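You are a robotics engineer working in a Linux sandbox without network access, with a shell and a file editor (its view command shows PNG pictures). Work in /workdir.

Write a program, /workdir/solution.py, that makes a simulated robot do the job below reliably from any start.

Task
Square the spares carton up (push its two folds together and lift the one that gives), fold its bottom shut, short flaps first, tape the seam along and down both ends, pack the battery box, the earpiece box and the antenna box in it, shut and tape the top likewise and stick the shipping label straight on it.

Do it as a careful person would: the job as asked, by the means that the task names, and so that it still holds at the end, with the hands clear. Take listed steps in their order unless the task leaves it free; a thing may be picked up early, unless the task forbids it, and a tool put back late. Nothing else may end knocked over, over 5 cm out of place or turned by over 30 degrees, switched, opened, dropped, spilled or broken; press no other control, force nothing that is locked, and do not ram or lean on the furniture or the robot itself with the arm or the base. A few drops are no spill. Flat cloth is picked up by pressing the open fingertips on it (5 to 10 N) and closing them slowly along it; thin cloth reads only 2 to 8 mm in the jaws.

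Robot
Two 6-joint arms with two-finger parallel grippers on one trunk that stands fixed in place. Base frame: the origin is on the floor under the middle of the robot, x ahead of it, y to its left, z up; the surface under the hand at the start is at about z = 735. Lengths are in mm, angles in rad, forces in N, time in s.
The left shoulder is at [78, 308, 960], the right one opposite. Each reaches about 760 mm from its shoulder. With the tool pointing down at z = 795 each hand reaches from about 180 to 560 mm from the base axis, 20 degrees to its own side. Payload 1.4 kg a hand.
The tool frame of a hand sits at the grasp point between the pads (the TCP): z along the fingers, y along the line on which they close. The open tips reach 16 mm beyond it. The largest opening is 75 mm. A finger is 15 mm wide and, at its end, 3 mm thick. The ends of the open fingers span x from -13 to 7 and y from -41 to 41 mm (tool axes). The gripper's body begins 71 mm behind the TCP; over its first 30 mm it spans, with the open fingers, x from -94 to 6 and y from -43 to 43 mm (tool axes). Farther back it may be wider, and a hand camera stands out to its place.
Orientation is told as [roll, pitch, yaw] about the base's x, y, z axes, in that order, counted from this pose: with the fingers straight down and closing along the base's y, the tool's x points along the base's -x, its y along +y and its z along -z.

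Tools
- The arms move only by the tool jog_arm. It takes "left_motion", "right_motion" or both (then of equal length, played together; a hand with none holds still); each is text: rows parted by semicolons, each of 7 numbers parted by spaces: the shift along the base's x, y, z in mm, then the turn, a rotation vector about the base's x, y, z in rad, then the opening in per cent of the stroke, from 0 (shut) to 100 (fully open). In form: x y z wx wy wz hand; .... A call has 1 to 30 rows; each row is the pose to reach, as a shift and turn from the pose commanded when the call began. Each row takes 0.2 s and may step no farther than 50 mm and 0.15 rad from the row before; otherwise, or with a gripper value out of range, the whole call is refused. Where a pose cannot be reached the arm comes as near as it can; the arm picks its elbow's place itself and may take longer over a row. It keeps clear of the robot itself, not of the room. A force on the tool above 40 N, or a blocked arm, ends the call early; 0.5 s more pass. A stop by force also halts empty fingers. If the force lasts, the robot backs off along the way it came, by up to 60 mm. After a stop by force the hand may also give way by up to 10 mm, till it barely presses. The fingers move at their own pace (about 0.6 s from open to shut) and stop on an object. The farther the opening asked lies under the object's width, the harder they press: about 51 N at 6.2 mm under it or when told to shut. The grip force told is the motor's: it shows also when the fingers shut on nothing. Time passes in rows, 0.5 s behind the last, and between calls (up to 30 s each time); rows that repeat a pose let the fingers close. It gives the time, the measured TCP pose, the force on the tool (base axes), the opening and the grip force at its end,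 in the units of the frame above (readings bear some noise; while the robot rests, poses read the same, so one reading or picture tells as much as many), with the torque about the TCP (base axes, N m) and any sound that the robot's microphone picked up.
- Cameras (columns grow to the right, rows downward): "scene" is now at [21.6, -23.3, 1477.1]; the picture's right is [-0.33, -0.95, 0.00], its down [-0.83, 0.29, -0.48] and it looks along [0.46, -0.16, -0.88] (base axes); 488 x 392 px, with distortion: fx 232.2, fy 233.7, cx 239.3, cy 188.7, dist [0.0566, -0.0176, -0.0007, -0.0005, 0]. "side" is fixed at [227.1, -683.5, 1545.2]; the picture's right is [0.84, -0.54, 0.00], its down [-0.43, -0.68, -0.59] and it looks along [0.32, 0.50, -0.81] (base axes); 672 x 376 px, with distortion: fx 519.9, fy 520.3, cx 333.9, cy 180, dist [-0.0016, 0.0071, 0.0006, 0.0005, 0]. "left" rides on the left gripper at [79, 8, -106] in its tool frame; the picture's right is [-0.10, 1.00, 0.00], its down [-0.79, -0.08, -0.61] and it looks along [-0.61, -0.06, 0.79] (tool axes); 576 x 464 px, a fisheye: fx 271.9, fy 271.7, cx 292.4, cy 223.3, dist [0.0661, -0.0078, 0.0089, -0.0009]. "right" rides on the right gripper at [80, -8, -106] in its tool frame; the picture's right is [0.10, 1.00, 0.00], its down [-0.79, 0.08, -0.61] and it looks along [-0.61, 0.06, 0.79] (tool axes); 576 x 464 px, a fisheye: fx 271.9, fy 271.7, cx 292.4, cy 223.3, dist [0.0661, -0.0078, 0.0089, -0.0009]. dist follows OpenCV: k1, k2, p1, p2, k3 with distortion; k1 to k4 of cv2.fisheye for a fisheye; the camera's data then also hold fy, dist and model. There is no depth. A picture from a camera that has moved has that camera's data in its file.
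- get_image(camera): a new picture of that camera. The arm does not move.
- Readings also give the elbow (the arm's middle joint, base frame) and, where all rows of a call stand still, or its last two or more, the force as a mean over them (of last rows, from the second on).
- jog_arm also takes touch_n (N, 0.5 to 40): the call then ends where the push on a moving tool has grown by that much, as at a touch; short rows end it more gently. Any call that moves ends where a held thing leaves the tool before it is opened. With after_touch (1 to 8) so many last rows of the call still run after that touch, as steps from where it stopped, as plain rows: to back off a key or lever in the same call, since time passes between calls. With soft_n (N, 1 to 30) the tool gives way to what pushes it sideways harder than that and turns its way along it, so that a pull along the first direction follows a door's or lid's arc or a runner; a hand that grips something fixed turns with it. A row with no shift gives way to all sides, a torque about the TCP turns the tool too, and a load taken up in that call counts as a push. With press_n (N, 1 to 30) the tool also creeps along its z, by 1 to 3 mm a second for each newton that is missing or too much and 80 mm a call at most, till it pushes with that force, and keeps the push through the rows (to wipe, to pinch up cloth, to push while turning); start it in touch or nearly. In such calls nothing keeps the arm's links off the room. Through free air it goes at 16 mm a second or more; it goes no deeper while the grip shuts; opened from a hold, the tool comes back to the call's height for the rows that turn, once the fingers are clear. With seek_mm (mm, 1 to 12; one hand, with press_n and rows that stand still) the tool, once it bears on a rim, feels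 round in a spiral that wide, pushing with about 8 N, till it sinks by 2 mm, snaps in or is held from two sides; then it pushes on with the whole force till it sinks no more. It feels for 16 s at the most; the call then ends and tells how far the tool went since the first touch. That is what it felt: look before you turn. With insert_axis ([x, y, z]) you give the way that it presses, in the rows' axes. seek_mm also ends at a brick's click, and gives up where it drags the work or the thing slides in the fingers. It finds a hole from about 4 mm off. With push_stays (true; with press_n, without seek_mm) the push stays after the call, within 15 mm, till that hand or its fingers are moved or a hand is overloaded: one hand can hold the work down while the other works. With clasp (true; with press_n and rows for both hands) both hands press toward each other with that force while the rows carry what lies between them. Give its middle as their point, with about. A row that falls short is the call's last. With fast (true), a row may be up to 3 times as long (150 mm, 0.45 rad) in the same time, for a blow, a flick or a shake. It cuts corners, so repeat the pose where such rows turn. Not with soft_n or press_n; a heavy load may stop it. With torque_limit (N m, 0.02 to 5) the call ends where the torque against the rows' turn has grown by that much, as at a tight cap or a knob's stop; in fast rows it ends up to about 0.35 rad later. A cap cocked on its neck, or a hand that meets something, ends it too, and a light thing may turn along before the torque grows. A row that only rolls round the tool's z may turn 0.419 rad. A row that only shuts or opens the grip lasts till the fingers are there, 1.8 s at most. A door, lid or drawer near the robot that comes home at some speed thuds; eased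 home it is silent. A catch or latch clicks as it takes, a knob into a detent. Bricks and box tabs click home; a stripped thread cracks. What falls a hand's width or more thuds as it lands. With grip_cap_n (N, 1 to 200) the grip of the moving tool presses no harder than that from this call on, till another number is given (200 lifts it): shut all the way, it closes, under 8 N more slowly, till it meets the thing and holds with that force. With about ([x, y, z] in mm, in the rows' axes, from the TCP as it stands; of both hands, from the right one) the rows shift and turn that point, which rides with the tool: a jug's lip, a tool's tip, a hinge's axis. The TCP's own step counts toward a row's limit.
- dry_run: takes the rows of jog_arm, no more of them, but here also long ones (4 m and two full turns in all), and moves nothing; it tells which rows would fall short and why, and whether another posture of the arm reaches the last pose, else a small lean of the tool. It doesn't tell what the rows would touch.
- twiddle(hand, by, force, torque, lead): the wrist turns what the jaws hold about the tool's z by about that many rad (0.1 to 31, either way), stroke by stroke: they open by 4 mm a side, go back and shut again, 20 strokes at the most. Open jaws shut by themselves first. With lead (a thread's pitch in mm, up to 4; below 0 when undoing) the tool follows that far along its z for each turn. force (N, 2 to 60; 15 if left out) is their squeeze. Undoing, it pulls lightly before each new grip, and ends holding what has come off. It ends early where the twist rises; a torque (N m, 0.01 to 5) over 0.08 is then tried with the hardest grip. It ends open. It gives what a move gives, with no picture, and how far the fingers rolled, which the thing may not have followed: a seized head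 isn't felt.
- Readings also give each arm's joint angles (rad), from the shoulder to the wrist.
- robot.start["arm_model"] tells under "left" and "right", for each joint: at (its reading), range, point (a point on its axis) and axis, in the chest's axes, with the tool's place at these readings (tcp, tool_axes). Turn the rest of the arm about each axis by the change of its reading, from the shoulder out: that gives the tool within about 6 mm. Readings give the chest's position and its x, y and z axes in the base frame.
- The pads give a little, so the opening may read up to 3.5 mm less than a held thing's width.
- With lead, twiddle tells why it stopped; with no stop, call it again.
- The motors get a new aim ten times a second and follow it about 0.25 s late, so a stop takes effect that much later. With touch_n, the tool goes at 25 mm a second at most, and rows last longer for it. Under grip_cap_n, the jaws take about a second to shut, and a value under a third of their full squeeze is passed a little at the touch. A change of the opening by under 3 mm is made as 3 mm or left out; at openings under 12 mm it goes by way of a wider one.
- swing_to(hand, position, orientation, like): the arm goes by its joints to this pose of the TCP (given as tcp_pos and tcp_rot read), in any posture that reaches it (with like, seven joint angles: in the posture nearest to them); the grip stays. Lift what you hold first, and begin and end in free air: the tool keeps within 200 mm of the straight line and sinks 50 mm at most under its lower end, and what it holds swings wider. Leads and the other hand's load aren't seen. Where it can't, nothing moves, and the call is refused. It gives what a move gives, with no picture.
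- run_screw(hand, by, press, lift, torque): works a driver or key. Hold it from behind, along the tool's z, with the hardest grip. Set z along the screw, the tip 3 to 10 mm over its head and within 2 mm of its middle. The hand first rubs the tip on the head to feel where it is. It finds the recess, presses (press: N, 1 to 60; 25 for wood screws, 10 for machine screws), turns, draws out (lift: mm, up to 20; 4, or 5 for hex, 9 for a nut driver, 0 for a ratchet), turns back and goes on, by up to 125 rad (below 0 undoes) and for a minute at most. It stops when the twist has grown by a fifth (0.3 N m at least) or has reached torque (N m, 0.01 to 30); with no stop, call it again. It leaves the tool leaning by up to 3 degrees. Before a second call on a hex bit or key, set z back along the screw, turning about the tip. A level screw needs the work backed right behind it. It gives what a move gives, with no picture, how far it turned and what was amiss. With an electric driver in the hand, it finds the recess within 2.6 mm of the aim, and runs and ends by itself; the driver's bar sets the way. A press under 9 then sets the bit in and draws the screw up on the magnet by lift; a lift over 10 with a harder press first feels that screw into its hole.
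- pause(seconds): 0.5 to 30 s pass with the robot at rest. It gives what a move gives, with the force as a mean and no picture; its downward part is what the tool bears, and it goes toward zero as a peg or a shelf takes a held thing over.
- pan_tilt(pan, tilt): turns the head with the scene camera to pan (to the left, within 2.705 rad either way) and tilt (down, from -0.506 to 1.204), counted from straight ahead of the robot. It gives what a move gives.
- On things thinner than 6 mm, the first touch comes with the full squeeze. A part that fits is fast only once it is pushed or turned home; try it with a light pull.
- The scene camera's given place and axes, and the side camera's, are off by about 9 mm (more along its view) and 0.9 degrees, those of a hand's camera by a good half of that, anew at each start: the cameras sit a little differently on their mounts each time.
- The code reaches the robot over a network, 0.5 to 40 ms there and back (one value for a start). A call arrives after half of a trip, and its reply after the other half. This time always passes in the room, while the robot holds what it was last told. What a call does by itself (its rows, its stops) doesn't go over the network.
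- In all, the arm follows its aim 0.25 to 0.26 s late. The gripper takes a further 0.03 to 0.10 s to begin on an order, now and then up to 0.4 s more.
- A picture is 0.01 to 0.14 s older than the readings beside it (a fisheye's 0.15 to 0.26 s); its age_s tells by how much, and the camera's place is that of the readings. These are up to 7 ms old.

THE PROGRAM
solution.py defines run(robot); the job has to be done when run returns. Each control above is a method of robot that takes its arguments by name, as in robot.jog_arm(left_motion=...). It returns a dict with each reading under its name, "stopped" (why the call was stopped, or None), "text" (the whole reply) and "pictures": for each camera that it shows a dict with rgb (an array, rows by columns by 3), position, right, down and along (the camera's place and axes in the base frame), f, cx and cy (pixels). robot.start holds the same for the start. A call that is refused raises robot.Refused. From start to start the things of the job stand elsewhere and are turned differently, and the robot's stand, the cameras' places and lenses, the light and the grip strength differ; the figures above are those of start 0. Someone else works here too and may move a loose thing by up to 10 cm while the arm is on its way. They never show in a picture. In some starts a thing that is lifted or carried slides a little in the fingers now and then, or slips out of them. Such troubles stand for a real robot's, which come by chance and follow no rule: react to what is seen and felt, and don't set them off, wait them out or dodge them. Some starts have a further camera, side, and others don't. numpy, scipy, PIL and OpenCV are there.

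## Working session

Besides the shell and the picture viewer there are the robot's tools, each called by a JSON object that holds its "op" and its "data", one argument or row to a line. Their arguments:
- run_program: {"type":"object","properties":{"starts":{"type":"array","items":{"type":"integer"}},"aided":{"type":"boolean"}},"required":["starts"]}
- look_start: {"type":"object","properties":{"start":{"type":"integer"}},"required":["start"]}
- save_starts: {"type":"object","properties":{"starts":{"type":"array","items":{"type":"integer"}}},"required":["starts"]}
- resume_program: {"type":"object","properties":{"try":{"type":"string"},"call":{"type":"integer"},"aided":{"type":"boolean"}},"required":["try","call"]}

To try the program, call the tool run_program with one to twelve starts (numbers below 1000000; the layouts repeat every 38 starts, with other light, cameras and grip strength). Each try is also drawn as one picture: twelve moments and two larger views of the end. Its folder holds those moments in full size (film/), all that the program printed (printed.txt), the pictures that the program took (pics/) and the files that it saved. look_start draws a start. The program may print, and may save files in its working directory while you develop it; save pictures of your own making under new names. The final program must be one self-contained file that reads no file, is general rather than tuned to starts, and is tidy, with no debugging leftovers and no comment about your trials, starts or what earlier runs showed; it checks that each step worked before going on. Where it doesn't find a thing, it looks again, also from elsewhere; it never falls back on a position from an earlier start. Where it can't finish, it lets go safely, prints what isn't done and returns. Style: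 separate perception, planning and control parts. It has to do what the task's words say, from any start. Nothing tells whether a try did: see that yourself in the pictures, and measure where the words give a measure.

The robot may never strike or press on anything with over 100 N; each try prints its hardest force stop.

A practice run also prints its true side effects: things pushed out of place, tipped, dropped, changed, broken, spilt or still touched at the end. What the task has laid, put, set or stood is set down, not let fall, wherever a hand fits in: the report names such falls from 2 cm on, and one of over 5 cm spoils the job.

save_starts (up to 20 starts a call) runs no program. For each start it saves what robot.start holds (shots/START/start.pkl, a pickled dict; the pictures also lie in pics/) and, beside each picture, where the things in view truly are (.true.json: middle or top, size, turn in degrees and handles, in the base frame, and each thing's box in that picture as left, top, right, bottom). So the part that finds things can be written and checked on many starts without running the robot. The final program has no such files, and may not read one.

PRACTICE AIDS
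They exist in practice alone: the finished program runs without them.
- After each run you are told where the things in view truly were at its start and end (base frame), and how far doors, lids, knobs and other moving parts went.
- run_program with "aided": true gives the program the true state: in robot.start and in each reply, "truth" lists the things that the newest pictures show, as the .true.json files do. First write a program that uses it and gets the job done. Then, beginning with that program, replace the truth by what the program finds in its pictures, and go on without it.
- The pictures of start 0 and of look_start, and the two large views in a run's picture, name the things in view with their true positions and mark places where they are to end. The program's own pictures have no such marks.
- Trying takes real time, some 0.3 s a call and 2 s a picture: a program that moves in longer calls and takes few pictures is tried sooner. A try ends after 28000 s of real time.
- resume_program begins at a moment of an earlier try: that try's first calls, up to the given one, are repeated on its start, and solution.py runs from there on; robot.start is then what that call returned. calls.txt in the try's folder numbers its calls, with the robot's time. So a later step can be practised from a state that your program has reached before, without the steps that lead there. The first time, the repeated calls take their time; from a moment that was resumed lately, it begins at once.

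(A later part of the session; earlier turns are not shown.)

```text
truly, at the start (base frame, mm): spares carton middle [340.0, -128.0, 737.0], turned -86.0 degrees; battery box middle [299.0, 106.0, 749.0], turned 27.0 degrees; spares carton inside top [296.0, -131.0, 823.0], turned -86.0 degrees; earpiece box middle [467.0, 172.0, 751.0], turned 49.0 degrees; antenna box middle [343.0, 222.0, 748.0], turned -161.0 degrees; shipping label middle [602.0, 132.0, 810.0], turned -108.0 degrees; spares carton left wall middle [338.0, -93.0, 744.0], turned to 2.0 degrees (shut 90.0, open 0.0); spares carton left bottom flap middle [248.0, -99.0, 744.0], turned to 0.0 degrees (shut 90.0, open 0.0); spares carton front bottom flap middle [247.0, -134.0, 737.0], turned to 0.0 degrees (shut 90.0, open 0.0); spares carton left top flap middle [428.0, -87.0, 744.0], turned to 0.0 degrees (shut 90.0, open 0.0); spares carton front top flap middle [434.0, -122.0, 737.0], turned to 0.0 degrees (shut 90.0, open 0.0); spares carton back wall middle [351.0, -298.0, 747.0], turned to 178.0 degrees (shut 90.0, open 0.0); spares carton back bottom flap middle [258.0, -304.0, 747.0], turned to 0.0 degrees (shut 90.0, open 0.0); spares carton back top flap middle [445.0, -291.0, 747.0], turned to 0.0 degrees (shut 90.0, open 0.0); spares carton right wall middle [354.0, -333.0, 740.0], turned to 2.0 degrees (shut 90.0, open 0.0); spares carton right bottom flap middle [264.0, -339.0, 740.0], turned to -0.0 degrees (shut 90.0, open 0.0)
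truly, at the end (base frame, mm): spares carton middle [540.0, -84.0, 787.0], turned -43.0 degrees; battery box middle [449.0, -199.0, 755.0], turned 137.0 degrees; spares carton inside top [480.0, -147.0, 743.0], turned -43.0 degrees; earpiece box middle [532.0, -114.0, 757.0], turned -43.0 degrees; antenna box middle [479.0, -149.0, 755.0], turned 139.0 degrees; shipping label middle [513.0, -116.0, 840.0], turned -134.0 degrees; red tape gun middle [457.0, -504.0, 764.0], turned 10.0 degrees; spares carton back wall middle [423.0, -212.0, 787.0], turned to 91.3 degrees (shut 90.0, open 0.0); spares carton back top flap middle [453.0, -181.0, 838.0], turned to 90.2 degrees (shut 90.0, open 0.0); spares carton right top flap middle [538.0, -202.0, 834.0], turned to 90.0 degrees (shut 90.0, open 0.0)
truly, parts that move: spares carton left wall turns from 90 (shut) to 0 (open) degrees: 2 at the start, 2 to 135 on the way, 88.7 at the end; spares carton left bottom flap turns from 90 (shut) to 0 (open) degrees: 0 at the start, -0.1 to 145.9 on the way, 89.7 at the end; spares carton front bottom flap turns from 90 (shut) to 0 (open) degrees: 0 at the start, -0.3 to 90.3 on the way, 90 at the end; spares carton left top flap turns from 90 (shut) to 0 (open) degrees: 0 at the start, 0 to 146.7 on the way, 90 at the end; spares carton front top flap turns from 90 (shut) to 0 (open) degrees: 0 at the start, -3 to 90.3 on the way, 90.3 at the end; spares carton back wall turns from 90 (shut) to 0 (open) degrees: 178 at the start, 45 to 178 on the way, 91.3 at the end; spares carton back bottom flap turns from 90 (shut) to 0 (open) degrees: 0 at the start, -11.6 to 90.3 on the way, 90 at the end; spares carton back top flap turns from 90 (shut) to 0 (open) degrees: 0 at the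 start, -2.1 to 90.3 on the way, 90.2 at the end

start 6004: the program ran to its end; ended at 1100 s after 561 calls; force stops 0; side effects: none; picture: runs/141_start6004/film.png
truly, at the start (base frame, mm): spares carton middle [500.0, -195.0, 737.0], turned -90.0 degrees; battery box middle [464.0, -25.0, 749.0], turned 2.0 degrees; spares carton inside top [455.0, -195.0, 823.0], turned -90.0 degrees; earpiece box middle [484.0, 137.0, 751.0], turned 156.0 degrees; antenna box middle [388.0, 114.0, 748.0], turned -113.0 degrees; shipping label middle [650.0, 50.0, 810.0], turned -90.0 degrees; spares carton front bottom flap middle [406.0, -195.0, 737.0], turned to 0.0 degrees (shut 90.0, open 0.0); spares carton left bottom flap middle [410.0, -160.0, 744.0], turned to 0.0 degrees (shut 90.0, open 0.0); spares carton back bottom flap middle [406.0, -365.0, 747.0], turned to 0.0 degrees (shut 90.0, open 0.0); spares carton left wall middle [500.0, -160.0, 744.0], turned to 2.0 degrees (shut 90.0, open 0.0); spares carton right bottom flap middle [410.0, -400.0, 740.0], turned to -0.0 degrees (shut 90.0, open 0.0); spares carton back wall middle [500.0, -365.0, 747.0], turned to 178.0 degrees (shut 90.0, open 0.0); spares carton right wall middle [500.0, -400.0, 740.0], turned to 2.0 degrees (shut 90.0, open 0.0); spares carton left top flap middle [590.0, -160.0, 744.0], turned to 0.0 degrees (shut 90.0, open 0.0); spares carton front top flap middle [594.0, -195.0, 737.0], turned to 0.0 degrees (shut 90.0, open 0.0); spares carton back top flap middle [594.0, -365.0, 747.0], turned to 0.0 degrees (shut 90.0, open 0.0)
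truly, at the end (base frame, mm): spares carton middle [536.0, -122.0, 787.0], turned -42.0 degrees; battery box middle [448.0, -238.0, 755.0], turned -42.0 degrees; spares carton inside top [477.0, -186.0, 743.0], turned -42.0 degrees; earpiece box middle [532.0, -155.0, 757.0], turned 138.0 degrees; antenna box middle [478.0, -190.0, 755.0], turned -40.0 degrees; shipping label middle [509.0, -153.0, 840.0], turned -134.0 degrees; red tape gun middle [515.0, -620.0, 764.0], turned 11.0 degrees; spares carton back wall middle [422.0, -253.0, 787.0], turned to 91.5 degrees (shut 90.0, open 0.0); spares carton back top flap middle [451.0, -221.0, 838.0], turned to 90.2 degrees (shut 90.0, open 0.0); spares carton right top flap middle [536.0, -241.0, 834.0], turned to 89.9 degrees (shut 90.0, open 0.0); spares carton right wall middle [569.0, -270.0, 787.0], turned to 88.5 degrees (shut 90.0, open 0.0); spares carton back bottom flap middle [451.0, -221.0, 737.0], turned to 90.0 degrees (shut 90.0, open 0.0)
truly, parts that move: spares carton front bottom flap turns from 90 (shut) to 0 (open) degrees: 0 at the start, -0.6 to 90.3 on the way, 90 at the end; spares carton left bottom flap turns from 90 (shut) to 0 (open) degrees: 0 at the start, -1.5 to 146.6 on the way, 89.7 at the end; spares carton back bottom flap turns from 90 (shut) to 0 (open) degrees: 0 at the start, -10.4 to 90.3 on the way, 90 at the end; spares carton left wall turns from 90 (shut) to 0 (open) degrees: 2 at the start, 2 to 134.8 on the way, 88.5 at the end; spares carton right bottom flap turns from 90 (shut) to 0 (open) degrees: -0 at the start, -0 to 149.4 on the way, 89.7 at the end; spares carton back wall turns from 90 (shut) to 0 (open) degrees: 178 at the start, 45.2 to 178 on the way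, 91.5 at the end; spares carton right wall turns from 90 (shut) to 0 (open) degrees: 2 at the start, 2 to 134.8 on the way, 88.5 at the end; spares carton left top flap turns from 90 (shut) to 0 (open) degrees: 0 at the start, 0 to 142 on the way, 89.9 at the end

start 6005: the program ran to its end; ended at 1097 s after 573 calls; force stops 0; side effects: none; picture: runs/141_start6005/film.png
truly, at the start (base frame, mm): spares carton middle [523.0, -138.0, 737.0], turned -118.0 degrees; battery box middle [393.0, 47.0, 749.0], turned 164.0 degrees; spares carton inside top [483.0, -117.0, 823.0], turned -118.0 degrees; earpiece box middle [531.0, 100.0, 751.0], turned 120.0 degrees; antenna box middle [410.0, 171.0, 748.0], turned 145.0 degrees; shipping label middle [673.0, 112.0, 810.0], turned -71.0 degrees; spares carton back bottom flap middle [360.0, -244.0, 747.0], turned to 0.0 degrees (shut 90.0, open 0.0); spares carton front bottom flap middle [440.0, -94.0, 737.0], turned to 0.0 degrees (shut 90.0, open 0.0); spares carton right bottom flap middle [347.0, -277.0, 740.0], turned to -0.0 degrees (shut 90.0, open 0.0); spares carton left bottom flap middle [460.0, -65.0, 744.0], turned to 0.0 degrees (shut 90.0, open 0.0); spares carton back wall middle [443.0, -288.0, 747.0], turned to 178.0 degrees (shut 90.0, open 0.0); spares carton right wall middle [426.0, -319.0, 740.0], turned to 2.0 degrees (shut 90.0, open 0.0); spares carton left wall middle [539.0, -107.0, 744.0], turned to 2.0 degrees (shut 90.0, open 0.0); spares carton back top flap middle [525.0, -332.0, 747.0], turned to 0.0 degrees (shut 90.0, open 0.0); spares carton front top flap middle [605.0, -183.0, 737.0], turned to 0.0 degrees (shut 90.0, open 0.0); spares carton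 right top flap middle [505.0, -362.0, 740.0], turned to -0.0 degrees (shut 90.0, open 0.0)
truly, at the end (base frame, mm): spares carton middle [542.0, -103.0, 787.0], turned -43.0 degrees; battery box middle [449.0, -216.0, 755.0], turned 137.0 degrees; spares carton inside top [483.0, -167.0, 743.0], turned -43.0 degrees; earpiece box middle [534.0, -132.0, 757.0], turned 137.0 degrees; antenna box middle [479.0, -167.0, 755.0], turned 138.0 degrees; shipping label middle [522.0, -136.0, 840.0], turned -134.0 degrees; red tape gun middle [526.0, -522.0, 764.0], turned 3.0 degrees; spares carton back wall middle [424.0, -231.0, 787.0], turned to 90.1 degrees (shut 90.0, open 0.0); spares carton back top flap middle [453.0, -199.0, 838.0], turned to 90.2 degrees (shut 90.0, open 0.0); spares carton right top flap middle [541.0, -221.0, 834.0], turned to 90.3 degrees (shut 90.0, open 0.0)
truly, parts that move: spares carton back bottom flap turns from 90 (shut) to 0 (open) degrees: 0 at the start, -11.2 to 90.3 on the way, 90 at the end; spares carton front bottom flap turns from 90 (shut) to 0 (open) degrees: 0 at the start, -0.8 to 90.3 on the way, 90 at the end; spares carton right bottom flap turns from 90 (shut) to 0 (open) degrees: -0 at the start, -0 to 140.7 on the way, 89.7 at the end; spares carton left bottom flap turns from 90 (shut) to 0 (open) degrees: 0 at the start, -1.5 to 145.8 on the way, 89.7 at the end; spares carton back wall turns from 90 (shut) to 0 (open) degrees: 178 at the start, 45 to 178 on the way, 90.1 at the end; spares carton right wall turns from 90 (shut) to 0 (open) degrees: 2 at the start, 2 to 135 on the way, 89.9 at the end; spares carton left wall turns from 90 (shut) to 0 (open) degrees: 2 at the start, 2 to 135 on the way,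 89.9 at the end; spares carton back top flap turns from 90 (shut) to 0 (open) degrees: 0 at the start, -4.8 to 90.3 on the way, 90.2 at the end

start 6006: the program ran to its end; ended at 674 s after 463 calls; force stops 0; side effects: none; picture: runs/141_start6006/film.png
truly, at the start (base frame, mm): spares carton middle [469.0, -236.0, 737.0], turned -99.0 degrees; battery box middle [399.0, -10.0, 749.0], turned -22.0 degrees; spares carton inside top [425.0, -229.0, 823.0], turned -99.0 degrees; earpiece box middle [375.0, 135.0, 751.0], turned -84.0 degrees; antenna box middle [530.0, -31.0, 748.0], turned -146.0 degrees; shipping label middle [665.0, 59.0, 810.0], turned -88.0 degrees; spares carton front bottom flap middle [377.0, -221.0, 737.0], turned to 0.0 degrees (shut 90.0, open 0.0); spares carton left bottom flap middle [386.0, -187.0, 744.0], turned to 0.0 degrees (shut 90.0, open 0.0); spares carton back bottom flap middle [350.0, -389.0, 747.0], turned to 0.0 degrees (shut 90.0, open 0.0); spares carton left wall middle [475.0, -201.0, 744.0], turned to 2.0 degrees (shut 90.0, open 0.0); spares carton right bottom flap middle [348.0, -424.0, 740.0], turned to -0.0 degrees (shut 90.0, open 0.0); spares carton back wall middle [442.0, -403.0, 747.0], turned to 178.0 degrees (shut 90.0, open 0.0); spares carton right wall middle [437.0, -438.0, 740.0], turned to 2.0 degrees (shut 90.0, open 0.0); spares carton left top flap middle [564.0, -215.0, 744.0], turned to 0.0 degrees (shut 90.0, open 0.0); spares carton front top flap middle [562.0, -251.0, 737.0], turned to 0.0 degrees (shut 90.0, open 0.0); spares carton back top flap middle [535.0, -418.0, 747.0], turned to 0.0 degrees (shut 90.0, open 0.0)
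truly, at the end (base frame, mm): spares carton middle [490.0, -58.0, 787.0], turned -63.0 degrees; battery box middle [485.0, 107.0, 749.0], turned -22.0 degrees; spares carton inside top [412.0, -97.0, 743.0], turned -63.0 degrees; earpiece box middle [375.0, 135.0, 751.0], turned -84.0 degrees; antenna box middle [560.0, 160.0, 748.0], turned 142.0 degrees; shipping label middle [665.0, 59.0, 810.0], turned -88.0 degrees; red tape gun middle [465.0, -676.0, 764.0], turned 15.0 degrees; spares carton left top flap middle [358.0, 10.0, 877.0], turned to 1.4 degrees (shut 90.0, open 0.0); spares carton right top flap middle [468.0, -206.0, 877.0], turned to 0.0 degrees (shut 90.0, open 0.0); spares carton back top flap middle [336.0, -137.0, 881.0], turned to 1.3 degrees (shut 90.0, open 0.0); spares carton left wall middle [358.0, 11.0, 787.0], turned to 89.3 degrees (shut 90.0, open 0.0); spares carton right wall middle [467.0, -207.0, 787.0], turned to 89.3 degrees (shut 90.0, open 0.0)
truly, parts that move: spares carton front bottom flap turns from 90 (shut) to 0 (open) degrees: 0 at the start, -0.2 to 90.3 on the way, 90.2 at the end; spares carton left bottom flap turns from 90 (shut) to 0 (open) degrees: 0 at the start, 0 to 144.4 on the way, 89.9 at the end; spares carton back bottom flap turns from 90 (shut) to 0 (open) degrees: 0 at the start, -10.3 to 90.3 on the way, 90.2 at the end; spares carton left wall turns from 90 (shut) to 0 (open) degrees: 2 at the start, 2 to 135 on the way, 89.3 at the end; spares carton right bottom flap turns from 90 (shut) to 0 (open) degrees: -0 at the start, -0 to 146.2 on the way, 89.9 at the end; spares carton back wall turns from 90 (shut) to 0 (open) degrees: 178 at the start, 45 to 178 on the way, 90.7 at the end; spares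 carton right wall turns from 90 (shut) to 0 (open) degrees: 2 at the start, 2 to 135 on the way, 89.3 at the end; spares carton left top flap turns from 90 (shut) to 0 (open) degrees: 0 at the start, 0 to 9.9 on the way, 1.4 at the end
Trouble: the left arm has no room to take the battery box.
Trouble: the left arm has no room to take the battery box.
Trouble: the left arm has no room to take the battery box.
Trouble: the left arm has no room to take the battery box.
Trouble: the left arm has no room to take the battery box.
Trouble: the left arm has no room to take the battery box.
Trouble: the left arm has no room to take the battery box.
Trouble: the left arm has no room to take the battery box.
Trouble: the left arm has no room to take the battery box.
Trouble: the left arm has no room to take the battery box.
Trouble: the left arm has no room to take the battery box.
Trouble: the left arm has no room to take the battery box.
Trouble: the left arm has no room to take the battery box.
Trouble: the left arm has no room to take the battery box.
Trouble: the left arm has no room to take the battery box.
Trouble: the left arm has no room to take the battery box.
Trouble: the left arm has no room to take the battery box.
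Trouble: the left arm has no room to take the battery box.
Trouble: the left arm has no room to take the battery box.
Trouble: the left arm has no room to take the battery box.
Not done: pack the boxes; fold the top shut; tape the top; stick the label on; put the tape gun back

start 6007: the program ran to its end; ended at 1230 s after 637 calls; force stops 0; side effects: none; picture: runs/141_start6007/film.png
truly, at the start (base frame, mm): spares carton middle [537.0, -185.0, 737.0], turned -95.0 degrees; battery box middle [631.0, -2.0, 749.0], turned 3.0 degrees; spares carton inside top [492.0, -181.0, 823.0], turned -95.0 degrees; earpiece box middle [654.0, 159.0, 751.0], turned -179.0 degrees; antenna box middle [502.0, 131.0, 748.0], turned 165.0 degrees; shipping label middle [776.0, 73.0, 810.0], turned -72.0 degrees; spares carton front bottom flap middle [443.0, -177.0, 737.0], turned to 0.0 degrees (shut 90.0, open 0.0); spares carton left bottom flap middle [450.0, -142.0, 744.0], turned to 0.0 degrees (shut 90.0, open 0.0); spares carton back bottom flap middle [429.0, -346.0, 747.0], turned to 0.0 degrees (shut 90.0, open 0.0); spares carton left wall middle [540.0, -150.0, 744.0], turned to 2.0 degrees (shut 90.0, open 0.0); spares carton right bottom flap middle [430.0, -381.0, 740.0], turned to -0.0 degrees (shut 90.0, open 0.0); spares carton back wall middle [523.0, -354.0, 747.0], turned to 178.0 degrees (shut 90.0, open 0.0); spares carton right wall middle [520.0, -389.0, 740.0], turned to 2.0 degrees (shut 90.0, open 0.0); spares carton left top flap middle [630.0, -157.0, 744.0], turned to 0.0 degrees (shut 90.0, open 0.0); spares carton front top flap middle [630.0, -192.0, 737.0], turned to 0.0 degrees (shut 90.0, open 0.0); spares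 carton back top flap middle [616.0, -362.0, 747.0], turned to 0.0 degrees (shut 90.0, open 0.0)
truly, at the end (base frame, mm): spares carton middle [552.0, -117.0, 787.0], turned -40.0 degrees; battery box middle [466.0, -235.0, 755.0], turned -41.0 degrees; spares carton inside top [496.0, -183.0, 743.0], turned -40.0 degrees; earpiece box middle [550.0, -151.0, 757.0], turned 140.0 degrees; antenna box middle [495.0, -187.0, 755.0], turned 141.0 degrees; shipping label middle [539.0, -157.0, 840.0], turned -132.0 degrees; spares carton back wall middle [441.0, -251.0, 787.0], turned to 90.5 degrees (shut 90.0, open 0.0); spares carton back top flap middle [468.0, -218.0, 838.0], turned to 90.3 degrees (shut 90.0, open 0.0); red tape gun middle [634.0, -618.0, 764.0], turned 10.0 degrees; spares carton right top flap middle [556.0, -235.0, 833.0], turned to 91.6 degrees (shut 90.0, open 0.0)
truly, parts that move: spares carton front bottom flap turns from 90 (shut) to 0 (open) degrees: 0 at the start, -0.5 to 90.3 on the way, 90 at the end; spares carton left bottom flap turns from 90 (shut) to 0 (open) degrees: 0 at the start, -1.2 to 144.1 on the way, 89.7 at the end; spares carton back bottom flap turns from 90 (shut) to 0 (open) degrees: 0 at the start, -10.8 to 90.3 on the way, 90 at the end; spares carton left wall turns from 90 (shut) to 0 (open) degrees: 2 at the start, 2 to 135 on the way, 89.5 at the end; spares carton right bottom flap turns from 90 (shut) to 0 (open) degrees: -0 at the start, -0 to 149.7 on the way, 89.7 at the end; spares carton back wall turns from 90 (shut) to 0 (open) degrees: 178 at the start, 45 to 178 on the way, 90.5 at the end; spares carton right wall turns from 90 (shut) to 0 (open) degrees: 2 at the start, 2 to 135 on the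 way, 89.5 at the end; spares carton left top flap turns from 90 (shut) to 0 (open) degrees: 0 at the start, 0 to 147.6 on the way, 90.8 at the end
Trouble: the carton is not where it was.

start 6008: the program ran to its end; ended at 1094 s after 584 calls; force stops 0; side effects: none; picture: runs/141_start6008/film.png
truly, at the start (base frame, mm): spares carton middle [378.0, -79.0, 737.0], turned -73.0 degrees; battery box middle [313.0, 308.0, 749.0], turned -88.0 degrees; spares carton inside top [336.0, -92.0, 823.0], turned -73.0 degrees; earpiece box middle [397.0, 179.0, 751.0], turned 120.0 degrees; antenna box middle [423.0, 290.0, 748.0], turned -28.0 degrees; shipping label middle [558.0, 173.0, 810.0], turned -64.0 degrees; spares carton left bottom flap middle [282.0, -72.0, 744.0], turned to 0.0 degrees (shut 90.0, open 0.0); spares carton front bottom flap middle [289.0, -107.0, 737.0], turned to 0.0 degrees (shut 90.0, open 0.0); spares carton left wall middle [368.0, -45.0, 744.0], turned to 2.0 degrees (shut 90.0, open 0.0); spares carton left top flap middle [454.0, -19.0, 744.0], turned to 0.0 degrees (shut 90.0, open 0.0); spares carton back bottom flap middle [339.0, -269.0, 747.0], turned to 0.0 degrees (shut 90.0, open 0.0); spares carton front top flap middle [468.0, -51.0, 737.0], turned to 0.0 degrees (shut 90.0, open 0.0); spares carton back wall middle [428.0, -241.0, 747.0], turned to 178.0 degrees (shut 90.0, open 0.0); spares carton right bottom flap middle [353.0, -301.0, 740.0], turned to -0.0 degrees (shut 90.0, open 0.0); spares carton right wall middle [439.0, -275.0, 740.0], turned to 2.0 degrees (shut 90.0, open 0.0); label feeder middle [581.0, 184.0, 772.0], turned -64.0 degrees
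truly, at the end (base frame, mm): spares carton middle [536.0, -94.0, 787.0], turned -43.0 degrees; battery box middle [450.0, -214.0, 755.0], turned 137.0 degrees; spares carton inside top [477.0, -158.0, 743.0], turned -43.0 degrees; earpiece box middle [524.0, -120.0, 756.0], turned 137.0 degrees; antenna box middle [472.0, -158.0, 755.0], turned -41.0 degrees; shipping label middle [520.0, -128.0, 840.0], turned -137.0 degrees; red tape gun middle [467.0, -424.0, 764.0], turned 17.0 degrees; label feeder middle [581.0, 184.0, 772.0], turned -63.0 degrees; spares carton back wall middle [417.0, -221.0, 787.0], turned to 89.7 degrees (shut 90.0, open 0.0); spares carton back top flap middle [446.0, -189.0, 838.0], turned to 90.2 degrees (shut 90.0, open 0.0); spares carton right top flap middle [534.0, -211.0, 834.0], turned to 90.0 degrees (shut 90.0, open 0.0)
truly, parts that move: spares carton left bottom flap turns from 90 (shut) to 0 (open) degrees: 0 at the start, 0 to 147.8 on the way, 89.7 at the end; spares carton front bottom flap turns from 90 (shut) to 0 (open) degrees: 0 at the start, -0.7 to 90.3 on the way, 90 at the end; spares carton left wall turns from 90 (shut) to 0 (open) degrees: 2 at the start, 2 to 135 on the way, 90.3 at the end; spares carton left top flap turns from 90 (shut) to 0 (open) degrees: 0 at the start, 0 to 145.4 on the way, 90 at the end; spares carton back bottom flap turns from 90 (shut) to 0 (open) degrees: 0 at the start, -10.4 to 90.3 on the way, 90 at the end; spares carton front top flap turns from 90 (shut) to 0 (open) degrees: 0 at the start, -2.5 to 90.5 on the way, 90.3 at the end; spares carton back wall turns from 90 (shut) to 0 (open) degrees: 178 at the start, 45 to 178 on the way, 89.7 at the end; spares carton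 right bottom flap turns from 90 (shut) to 0 (open) degrees: -0 at the start, -0 to 146.4 on the way, 89.7 at the end
Trouble: the antenna box is not between the fingers.
Trouble: the back flap does not give.

start 6017: the program ran to its end; ended at 1236 s after 635 calls; force stops 0; side effects: none; picture: runs/141_start6017/film.png
truly, at the start (base frame, mm): battery box middle [403.0, 66.0, 749.0], turned 146.0 degrees; spares carton inside top [446.0, -216.0, 823.0], turned -110.0 degrees; earpiece box middle [523.0, 9.0, 751.0], turned -160.0 degrees; antenna box middle [650.0, 102.0, 748.0], turned -4.0 degrees; shipping label middle [654.0, -9.0, 810.0], turned -105.0 degrees; spares carton left bottom flap middle [415.0, -168.0, 744.0], turned to 0.0 degrees (shut 90.0, open 0.0); spares carton front bottom flap middle [400.0, -199.0, 737.0], turned to 0.0 degrees (shut 90.0, open 0.0); spares carton left wall middle [500.0, -199.0, 744.0], turned to 2.0 degrees (shut 90.0, open 0.0); spares carton back bottom flap middle [341.0, -359.0, 747.0], turned to 0.0 degrees (shut 90.0, open 0.0); spares carton right bottom flap middle [332.0, -393.0, 740.0], turned to -0.0 degrees (shut 90.0, open 0.0); spares carton back wall middle [429.0, -391.0, 747.0], turned to 178.0 degrees (shut 90.0, open 0.0); spares carton left top flap middle [584.0, -230.0, 744.0], turned to 0.0 degrees (shut 90.0, open 0.0); spares carton right wall middle [416.0, -424.0, 740.0], turned to 2.0 degrees (shut 90.0, open 0.0); spares carton front top flap middle [576.0, -264.0, 737.0], turned to 0.0 degrees (shut 90.0, open 0.0); spares carton back top flap middle [517.0, -424.0, 747.0], turned to 0.0 degrees (shut 90.0, open 0.0); spares carton right top flap middle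 [501.0, -455.0, 740.0], turned to -0.0 degrees (shut 90.0, open 0.0)
truly, at the end (base frame, mm): spares carton middle [533.0, -121.0, 787.0], turned -43.0 degrees; battery box middle [445.0, -238.0, 755.0], turned 137.0 degrees; spares carton inside top [474.0, -184.0, 743.0], turned -43.0 degrees; earpiece box middle [523.0, -152.0, 757.0], turned 143.0 degrees; antenna box middle [473.0, -191.0, 755.0], turned -43.0 degrees; shipping label middle [508.0, -156.0, 840.0], turned -135.0 degrees; spares carton back wall middle [419.0, -252.0, 787.0], turned to 92.1 degrees (shut 90.0, open 0.0); spares carton back top flap middle [449.0, -220.0, 838.0], turned to 90.2 degrees (shut 90.0, open 0.0); red tape gun middle [592.0, -557.0, 764.0], turned 11.0 degrees; spares carton right top flap middle [533.0, -241.0, 834.0], turned to 90.0 degrees (shut 90.0, open 0.0); spares carton right wall middle [565.0, -269.0, 787.0], turned to 87.9 degrees (shut 90.0, open 0.0); spares carton back bottom flap middle [449.0, -220.0, 737.0], turned to 90.0 degrees (shut 90.0, open 0.0)
truly, parts that move: spares carton left bottom flap turns from 90 (shut) to 0 (open) degrees: 0 at the start, 0 to 147.4 on the way, 89.7 at the end; spares carton front bottom flap turns from 90 (shut) to 0 (open) degrees: 0 at the start, -0.2 to 90.3 on the way, 90 at the end; spares carton left wall turns from 90 (shut) to 0 (open) degrees: 2 at the start, 2 to 135 on the way, 87.9 at the end; spares carton back bottom flap turns from 90 (shut) to 0 (open) degrees: 0 at the start, -10 to 90.3 on the way, 90 at the end; spares carton right bottom flap turns from 90 (shut) to 0 (open) degrees: -0 at the start, -0 to 148.8 on the way, 89.7 at the end; spares carton back wall turns from 90 (shut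) to 0 (open) degrees: 178 at the start, 45 to 178 on the way, 92.1 at the end; spares carton left top flap turns from 90 (shut) to 0 (open) degrees: 0 at the start, 0 to 144.3 on the way, 90 at the end; spares carton right wall turns from 90 (shut) to 0 (open) degrees: 2 at the start, 2 to 135 on the way, 87.9 at the end

start 6019: the program ran to its end; ended at 1109 s after 579 calls; force stops 0; side effects: none; picture: runs/141_start6019/film.png
truly, at the start (base frame, mm): spares carton middle [408.0, -106.0, 737.0], turned -5.0 degrees; battery box middle [398.0, 149.0, 749.0], turned -104.0 degrees; spares carton inside top [404.0, -150.0, 823.0], turned -5.0 degrees; earpiece box middle [457.0, 266.0, 751.0], turned 28.0 degrees; antenna box middle [347.0, 303.0, 748.0], turned 59.0 degrees; shipping label middle [592.0, 280.0, 810.0], turned -105.0 degrees; spares carton left wall middle [373.0, -103.0, 744.0], turned to 2.0 degrees (shut 90.0, open 0.0); spares carton left top flap middle [380.0, -13.0, 744.0], turned to 0.0 degrees (shut 90.0, open 0.0); spares carton left bottom flap middle [365.0, -193.0, 744.0], turned to 0.0 degrees (shut 90.0, open 0.0); spares carton front top flap middle [416.0, -12.0, 737.0], turned to 0.0 degrees (shut 90.0, open 0.0); spares carton front bottom flap middle [400.0, -199.0, 737.0], turned to 0.0 degrees (shut 90.0, open 0.0); spares carton back wall middle [577.0, -120.0, 747.0], turned to 178.0 degrees (shut 90.0, open 0.0); spares carton back top flap middle [585.0, -27.0, 747.0], turned to 0.0 degrees (shut 90.0, open 0.0); spares carton back bottom flap middle [569.0, -214.0, 747.0], turned to 0.0 degrees (shut 90.0, open 0.0); spares carton right top flap middle [620.0, -33.0, 740.0], turned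 to -0.0 degrees (shut 90.0, open 0.0); red tape gun middle [480.0, -386.0, 764.0], turned 9.0 degrees
truly, at the end (base frame, mm): spares carton middle [543.0, -85.0, 787.0], turned -44.0 degrees; battery box middle [448.0, -196.0, 755.0], turned -44.0 degrees; spares carton inside top [482.0, -147.0, 743.0], turned -44.0 degrees; earpiece box middle [524.0, -107.0, 756.0], turned -42.0 degrees; antenna box middle [475.0, -142.0, 755.0], turned -43.0 degrees; shipping label middle [507.0, -108.0, 840.0], turned -134.0 degrees; red tape gun middle [484.0, -389.0, 764.0], turned 10.0 degrees; label feeder middle [617.0, 274.0, 772.0], turned -105.0 degrees; spares carton back wall middle [419.0, -207.0, 787.0], turned to 88.8 degrees (shut 90.0, open 0.0); spares carton back top flap middle [449.0, -176.0, 838.0], turned to 90.2 degrees (shut 90.0, open 0.0); spares carton right top flap middle [538.0, -200.0, 834.0], turned to 90.0 degrees (shut 90.0, open 0.0)
truly, parts that move: spares carton left wall turns from 90 (shut) to 0 (open) degrees: 2 at the start, 2 to 134.7 on the way, 91.2 at the end; spares carton left top flap turns from 90 (shut) to 0 (open) degrees: 0 at the start, 0 to 139.2 on the way, 90 at the end; spares carton left bottom flap turns from 90 (shut) to 0 (open) degrees: 0 at the start, 0 to 144.4 on the way, 89.7 at the end; spares carton front top flap turns from 90 (shut) to 0 (open) degrees: 0 at the start, -4.2 to 90.3 on the way, 90.3 at the end; spares carton front bottom flap turns from 90 (shut) to 0 (open) degrees: 0 at the start, -0.2 to 90.3 on the way, 90 at the end; spares carton back wall turns from 90 (shut) to 0 (open) degrees: 178 at the start, 45.3 to 178 on the way, 88.8 at the end; spares carton back top flap turns from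 90 (shut) to 0 (open) degrees: 0 at the start, -2.8 to 90.3 on the way, 90.2 at the end; spares carton back bottom flap turns from 90 (shut) to 0 (open) degrees: 0 at the start, -10.9 to 90.3 on the way, 90 at the end

start 6022: the program ran to its end; ended at 1308 s after 725 calls; force stops 0; side effects: none; picture: runs/141_start6022/film.png
truly, at the start (base frame, mm): spares carton middle [515.0, -261.0, 737.0], turned -92.0 degrees; battery box middle [454.0, -61.0, 749.0], turned -18.0 degrees; spares carton inside top [471.0, -259.0, 823.0], turned -92.0 degrees; earpiece box middle [604.0, -65.0, 751.0], turned -56.0 degrees; antenna box middle [442.0, 84.0, 748.0], turned 110.0 degrees; shipping label middle [718.0, 52.0, 810.0], turned -73.0 degrees; spares carton left bottom flap middle [426.0, -223.0, 744.0], turned to 0.0 degrees (shut 90.0, open 0.0); spares carton front bottom flap middle [421.0, -258.0, 737.0], turned to 0.0 degrees (shut 90.0, open 0.0); spares carton back bottom flap middle [417.0, -428.0, 747.0], turned to 0.0 degrees (shut 90.0, open 0.0); spares carton left wall middle [516.0, -226.0, 744.0], turned to 2.0 degrees (shut 90.0, open 0.0); spares carton right bottom flap middle [419.0, -463.0, 740.0], turned to -0.0 degrees (shut 90.0, open 0.0); spares carton back wall middle [510.0, -430.0, 747.0], turned to 178.0 degrees (shut 90.0, open 0.0); spares carton right wall middle [509.0, -466.0, 740.0], turned to 2.0 degrees (shut 90.0, open 0.0); spares carton left top flap middle [606.0, -228.0, 744.0], turned to 0.0 degrees (shut 90.0, open 0.0); spares carton front top flap middle [609.0, -263.0, 737.0], turned to 0.0 degrees (shut 90.0, open 0.0); spares carton back top flap middle [604.0, -433.0, 747.0],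 turned to 0.0 degrees (shut 90.0, open 0.0)
truly, at the end (base frame, mm): spares carton middle [541.0, -119.0, 787.0], turned -41.0 degrees; battery box middle [453.0, -236.0, 755.0], turned -41.0 degrees; spares carton inside top [484.0, -184.0, 743.0], turned -41.0 degrees; earpiece box middle [521.0, -147.0, 756.0], turned -28.0 degrees; antenna box middle [475.0, -183.0, 755.0], turned 142.0 degrees; shipping label middle [515.0, -154.0, 841.0], turned -133.0 degrees; red tape gun middle [540.0, -623.0, 764.0], turned 24.0 degrees; spares carton back wall middle [427.0, -250.0, 787.0], turned to 90.0 degrees (shut 90.0, open 0.0); spares carton back top flap middle [455.0, -217.0, 838.0], turned to 90.2 degrees (shut 90.0, open 0.0); spares carton right top flap middle [543.0, -236.0, 834.0], turned to 90.0 degrees (shut 90.0, open 0.0); spares carton right wall middle [576.0, -264.0, 787.0], turned to 90.0 degrees (shut 90.0, open 0.0); spares carton back bottom flap middle [455.0, -217.0, 737.0], turned to 90.0 degrees (shut 90.0, open 0.0)
truly, parts that move: spares carton left bottom flap turns from 90 (shut) to 0 (open) degrees: 0 at the start, -1.5 to 141.7 on the way, 89.7 at the end; spares carton front bottom flap turns from 90 (shut) to 0 (open) degrees: 0 at the start, -0.3 to 90.3 on the way, 90 at the end; spares carton back bottom flap turns from 90 (shut) to 0 (open) degrees: 0 at the start, -9.5 to 90.3 on the way, 90 at the end; spares carton left wall turns from 90 (shut) to 0 (open) degrees: 2 at the start, 2 to 135 on the way, 90 at the end; spares carton right bottom flap turns from 90 (shut) to 0 (open) degrees: -0 at the start, -0 to 148.7 on the way, 89.7 at the end; spares carton back wall turns from 90 (shut) to 0 (open) degrees: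 178 at the start, 45 to 178 on the way, 90 at the end; spares carton right wall turns from 90 (shut) to 0 (open) degrees: 2 at the start, 2 to 135 on the way, 90 at the end; spares carton left top flap turns from 90 (shut) to 0 (open) degrees: 0 at the start, 0 to 139.3 on the way, 90 at the end
Trouble: the right arm has no room to take the tape gun.
Trouble: the right arm has no room to take the tape gun.
Trouble: the right arm has no room to take the tape gun.
Trouble: the right arm has no room to take the tape gun.
Trouble: the right arm has no room to take the tape gun.
Trouble: the right arm has no room to take the tape gun.
Trouble: the right arm has no room to take the tape gun.
Not done: put the tape gun back
```

View /workdir/runs/141_start6006/film.png

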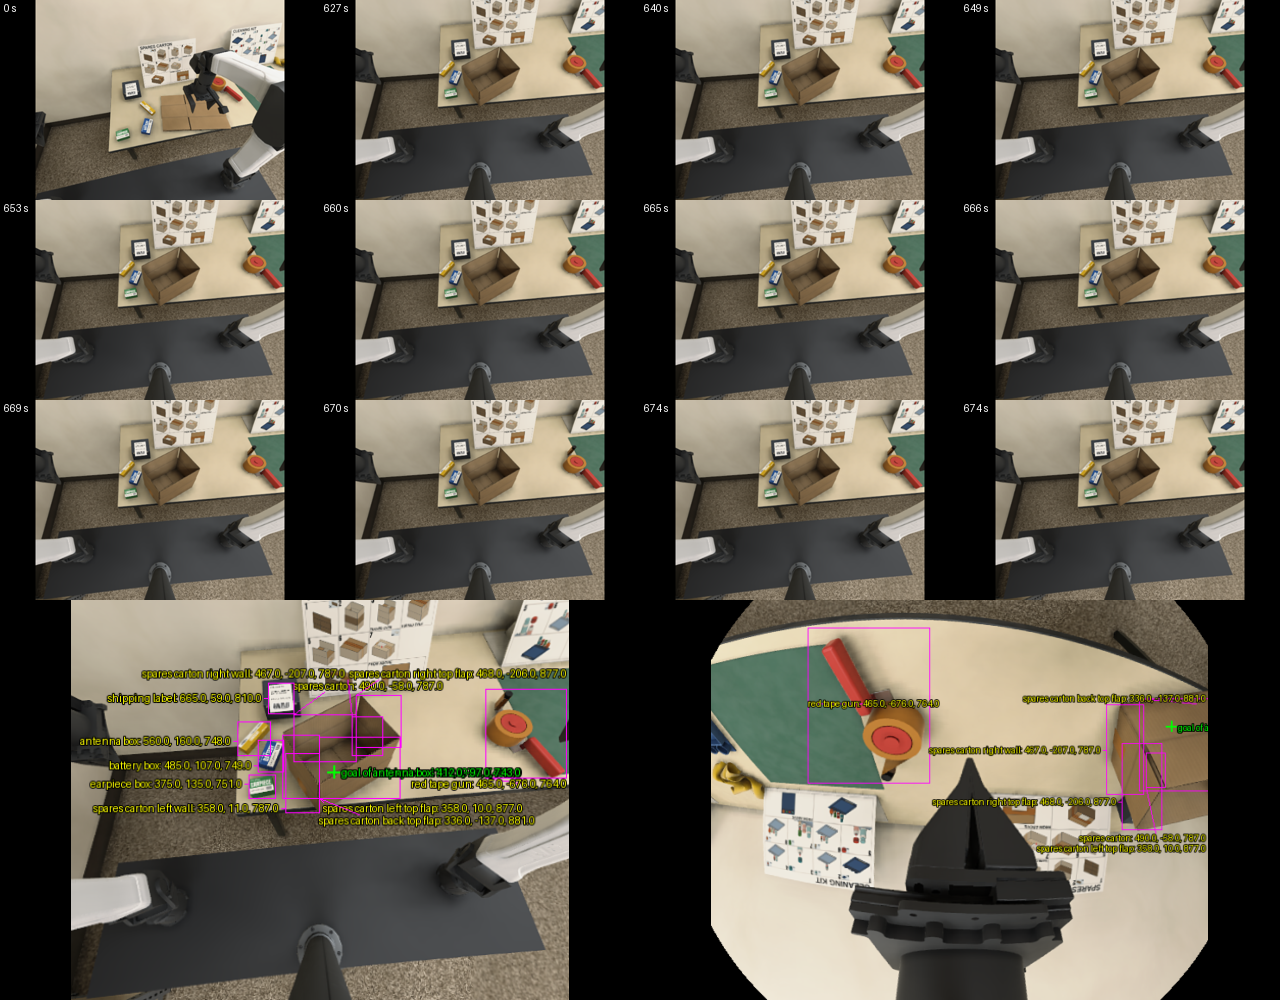

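```bash
cd /workdir && wc -l src/* && grep -n "^def \|^class \|^    def " src/job.py src/planning.py
```

```text
   219 src/control.py
    93 src/eyes.py
   271 src/geometry.py
   869 src/job.py
   538 src/perception.py
   861 src/planning.py
   252 src/things.py
  3103 total
src/job.py:11:def succeeds(action):
src/job.py:20:class Job:
src/job.py:23:    def __init__(self, robot):
src/job.py:32:    def plan(self):
src/job.py:47:    def repeat(self, step, turns):
src/job.py:58:    def let_go(self):
src/job.py:64:    def free(self, hand):
src/job.py:72:    def stand_clear(self):
src/job.py:77:    def carton(self):
src/job.py:81:    def table(self):
src/job.py:86:    def survey(self):
src/job.py:102:    def see_feeder(self):
src/job.py:106:    def see_gun(self):
src/job.py:110:    def see_flat(self):
src/job.py:114:    def see_box(self, name):
src/job.py:131:    def see_boxes(self):
src/job.py:134:    def see_carton(self, *guesses, turn=20):
src/job.py:138:    def see_lying(self):
src/job.py:143:    def see_standing(self):
src/job.py:150:    def drag(self, ways, name, force):
src/job.py:172:    def drag_carton(self, spot):
src/job.py:176:    def park_box(self, keep_out):
src/job.py:184:    def slide_box(self, box, goal):
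src/job.py:197:    def grip_box(self, box, way):
src/job.py:206:    def check_box(self, box, slack=4):
src/job.py:210:    def pinch(self, way):
src/job.py:217:    def check_pinch(self):
src/job.py:221:    def unpinch(self):
src/job.py:226:    def tow(self, spot):
src/job.py:235:    def take_gun(self, way):
src/job.py:248:    def check_gun(self):
src/job.py:252:    def put_gun(self, spot):
src/job.py:259:    def put_gun_back(self):
src/job.py:268:    def move_gun(self, spot, leeway=18):
src/job.py:283:    def square_up(self):
src/job.py:305:    def raise_wall(self, tube):
src/job.py:317:    def meet_folds(self, tube, angle, force, lag, lean):
src/job.py:342:    def push_folds(self, tube, angle, force, lag, lean):
src/job.py:347:    def check_folds(self, tube, angle):
src/job.py:351:    def overfold(self, tube):
src/job.py:364:    def stand_up(self):
src/job.py:389:    def fold_shut(self):
src/job.py:408:    def lies_flat(self, side):
src/job.py:413:    def splay(self, side):
src/job.py:424:    def fold_short_flap(self, side, way):
src/job.py:441:    def overfold_flap(self, side, way):
src/job.py:455:    def fold_long_flaps(self):
src/job.py:461:    def fold_long_flap(self, side):
src/job.py:486:    def hold_short_flap(self, folding):
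src/job.py:495:    def tape(self):
src/job.py:516:    def is_taped(self):
src/job.py:526:    def hold_seam(self):
src/job.py:540:    def turn_over(self):
src/job.py:555:    def roll(self, blocks):
src/job.py:582:    def pack(self):
src/job.py:598:    def take_box(self, box, way):
src/job.py:614:    def put_box_back(self):
src/job.py:627:    def put_box(self, box, carton):
src/job.py:658:    def spread(self):
src/job.py:666:    def look_inside(self, carton):
src/job.py:674:    def label(self):
src/job.py:689:    def peel_label(self, way, onward):
src/job.py:702:    def lay_label(self, laying):
src/job.py:713:    def dab(self, point):
src/job.py:720:    def press_label(self, label):
src/job.py:730:class Taping:
src/job.py:738:    def __init__(self, job, aside):
src/job.py:743:    def place(self, along, up, lean, push=0.0, down=0.0):
src/job.py:747:    def aim(self, along, up, lean, push=0.0, down=0.0):
src/job.py:753:    def roller(self):
src/job.py:756:    def move(self, *stations, step=8):
src/job.py:765:    def miss(self, station):
src/job.py:768:    def check(self, station):
src/job.py:772:    def sight(self):
src/job.py:784:    def see_seam(self):
src/job.py:787:    def settle(self, *stations):
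src/job.py:797:    def climb(self):
src/job.py:807:    def land(self):
src/job.py:820:    def cross(self, *places):
src/job.py:826:    def descend(self):
src/job.py:843:    def run(self):
src/job.py:862:def run(robot):
src/planning.py:13:class Aim:
src/planning.py:20:    def after(self, last):
src/planning.py:24:def tip_aim(tip, R, grip=None, push=None):
src/planning.py:29:class Way:
src/planning.py:36:    def aim(self, index, grip=None, push=None):
src/planning.py:39:    def tip(self, index):
src/planning.py:42:    def balls(self, tool, extra=0.0):
src/planning.py:47:def workable(way, what):
src/planning.py:53:def clearance(hand, joints, tool, obstacles):
src/planning.py:65:def ease(hand, p, R, tool, obstacles):
src/planning.py:78:def room_ease(p, R, tool, obstacles):
src/planning.py:84:def best_way(hand, p, R, tool, obstacles, limit=np.inf, liking=0.0):
src/planning.py:92:def tip_way(hand, tips, R, tool, obstacles, **options):
src/planning.py:96:def gliding_way(hand, p, R, obstacles, limit=np.inf):
src/planning.py:116:def route(hand, start, goal, tool, obstacles, margin=25.0):
src/planning.py:122:    def rate(ways, steps):
src/planning.py:145:def viewing_aims(hand, flat, obstacles, count=12):
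src/planning.py:160:def looking_way(hand, point, outward, obstacles, distance, aside):
src/planning.py:177:def lowered(obstacles, depth):
src/planning.py:182:def pressing_way(hand, points, obstacles, hover=35):
src/planning.py:188:def dragging_ways(thing, goal, points, obstacles, hover=35):
src/planning.py:199:def flat_dragging_ways(flat, goal, obstacles):
src/planning.py:205:def shut_dragging_ways(carton, goal, obstacles):
src/planning.py:210:def moving_poses(thing, goal, points, R, hover, lift=0):
src/planning.py:218:def opening_for(box, obstacles):
src/planning.py:225:def box_holding_way(box, p, R, obstacles, liking=0.0):
src/planning.py:234:def sliding_way(box, goal, obstacles):
src/planning.py:243:def box_dragging_way(box, goal, obstacles):
src/planning.py:250:def towing_way(carton, goal, obstacles):
src/planning.py:269:def raising_rows(angle, effort, misses):
src/planning.py:276:def fold_span(angle):
src/planning.py:281:def backing_aim(tube, out, up, lean=0.7, push=None):
src/planning.py:286:def raising_aim(tube, angle, out, lag, lean=0.0, push=None):
src/planning.py:293:def overfolding_aim(tube, angle, force=0.0, down=0.0):
src/planning.py:300:def way_through(hand, aims, tool, obstacles):
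src/planning.py:304:def squaring_ways(tube, obstacles):
src/planning.py:311:def squaring_line(tube, obstacles):
src/planning.py:313:    def rated(across):
src/planning.py:320:def tube_nudging_way(tube, obstacles):
src/planning.py:326:def tipping_frames(tube, goal):
src/planning.py:333:def tipping_way(tube, goal, obstacles):
src/planning.py:358:def folding_way(hand, carton, side, angles, turned, choices, obstacles, liking=0.0):
src/planning.py:378:def short_folding_way(carton, side, obstacles):
src/planning.py:386:def long_folding_way(carton, side, obstacles):
src/planning.py:398:def splaying_way(carton, side, obstacles):
src/planning.py:408:def flap_holding_way(carton, folding, obstacles):
src/planning.py:424:def gun_balls(grasp, grip=Gun.GRIP):
src/planning.py:428:def gun_way(gun, obstacles):
src/planning.py:435:def gun_moving_way(gun, goal, obstacles):
src/planning.py:442:def gun_nudging_way(gun, obstacles):
src/planning.py:449:def roller_aim(carton, grasp, along, up, lean, across=0.0, push=None):
src/planning.py:455:def taping_way(carton, obstacles, stations=TAPING):
src/planning.py:460:def holding_way(carton, tips, R, grip, stations, obstacles, liking):
src/planning.py:471:def seam_holding_way(carton, obstacles):
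src/planning.py:478:def side_holding_way(carton, obstacles):
src/planning.py:485:def taping_ways(carton, obstacles):
src/planning.py:504:def rolling_blocks(carton, goal):
src/planning.py:516:def clasping_way(hand, blocks, obstacles):
src/planning.py:538:def box_grasps(box, spots, tilt=GRASP_TILT):
src/planning.py:546:def grasping_way(box, obstacles):
src/planning.py:553:def laying_aims(box, way):
src/planning.py:560:def packing_aim(carton, along, across, z, grip=None, push=None):
src/planning.py:567:def packing_way(carton, obstacles):
src/planning.py:584:def labelling_ways(feeder, carton, obstacles):
src/planning.py:605:def choose(candidates, scores):
src/planning.py:621:def around(thing, xs, ys, yaws, weight=5.0):
src/planning.py:627:def room(things, blocks):
src/planning.py:633:def swept(*stops):
src/planning.py:637:class Layout:
src/planning.py:640:    def __init__(self, table, fixed, gun, flat):
src/planning.py:666:    def obstacles(self):
src/planning.py:669:    def back_scores(self, gun):
src/planning.py:672:    def gun_scores(self, gun):
src/planning.py:678:    def ready_scores(self, gun):
src/planning.py:682:    def aside_scores(self, gun):
src/planning.py:686:    def flat_scores(self, tube):
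src/planning.py:693:    def carton_scores(self, carton):
src/planning.py:697:    def short_flap_scores(self, carton):
src/planning.py:701:    def standing_scores(self, carton):
src/planning.py:707:    def taping_scores(self, carton):
src/planning.py:714:    def packing_scores(self, carton):
src/planning.py:723:    def rolling_scores(self, carton):
src/planning.py:731:    def folding(self, carton, boxes):
src/planning.py:742:    def filling(self, carton, boxes):
src/planning.py:761:    def labelling(self, carton, ways):
src/planning.py:773:    def suits(self, flat):
src/planning.py:778:    def suits_taping(self, carton):
src/planning.py:783:    def next_stop(self, flat):
src/planning.py:793:    def keep_out(self, flat):
src/planning.py:805:def box_gaps(box, spots, obstacles):
src/planning.py:807:    def gaps(some):
src/planning.py:814:def pair_gaps(box, spots, other, other_spots):
src/planning.py:820:def parking_ways(box, keep_out, obstacles, layout):
src/planning.py:837:def parking_moves(boxes, keep_out, obstacles, layout):
src/planning.py:842:    def spread(values, *axes):
src/planning.py:845:    def hindrance(i, j):
src/planning.py:853:    def total(order):
```

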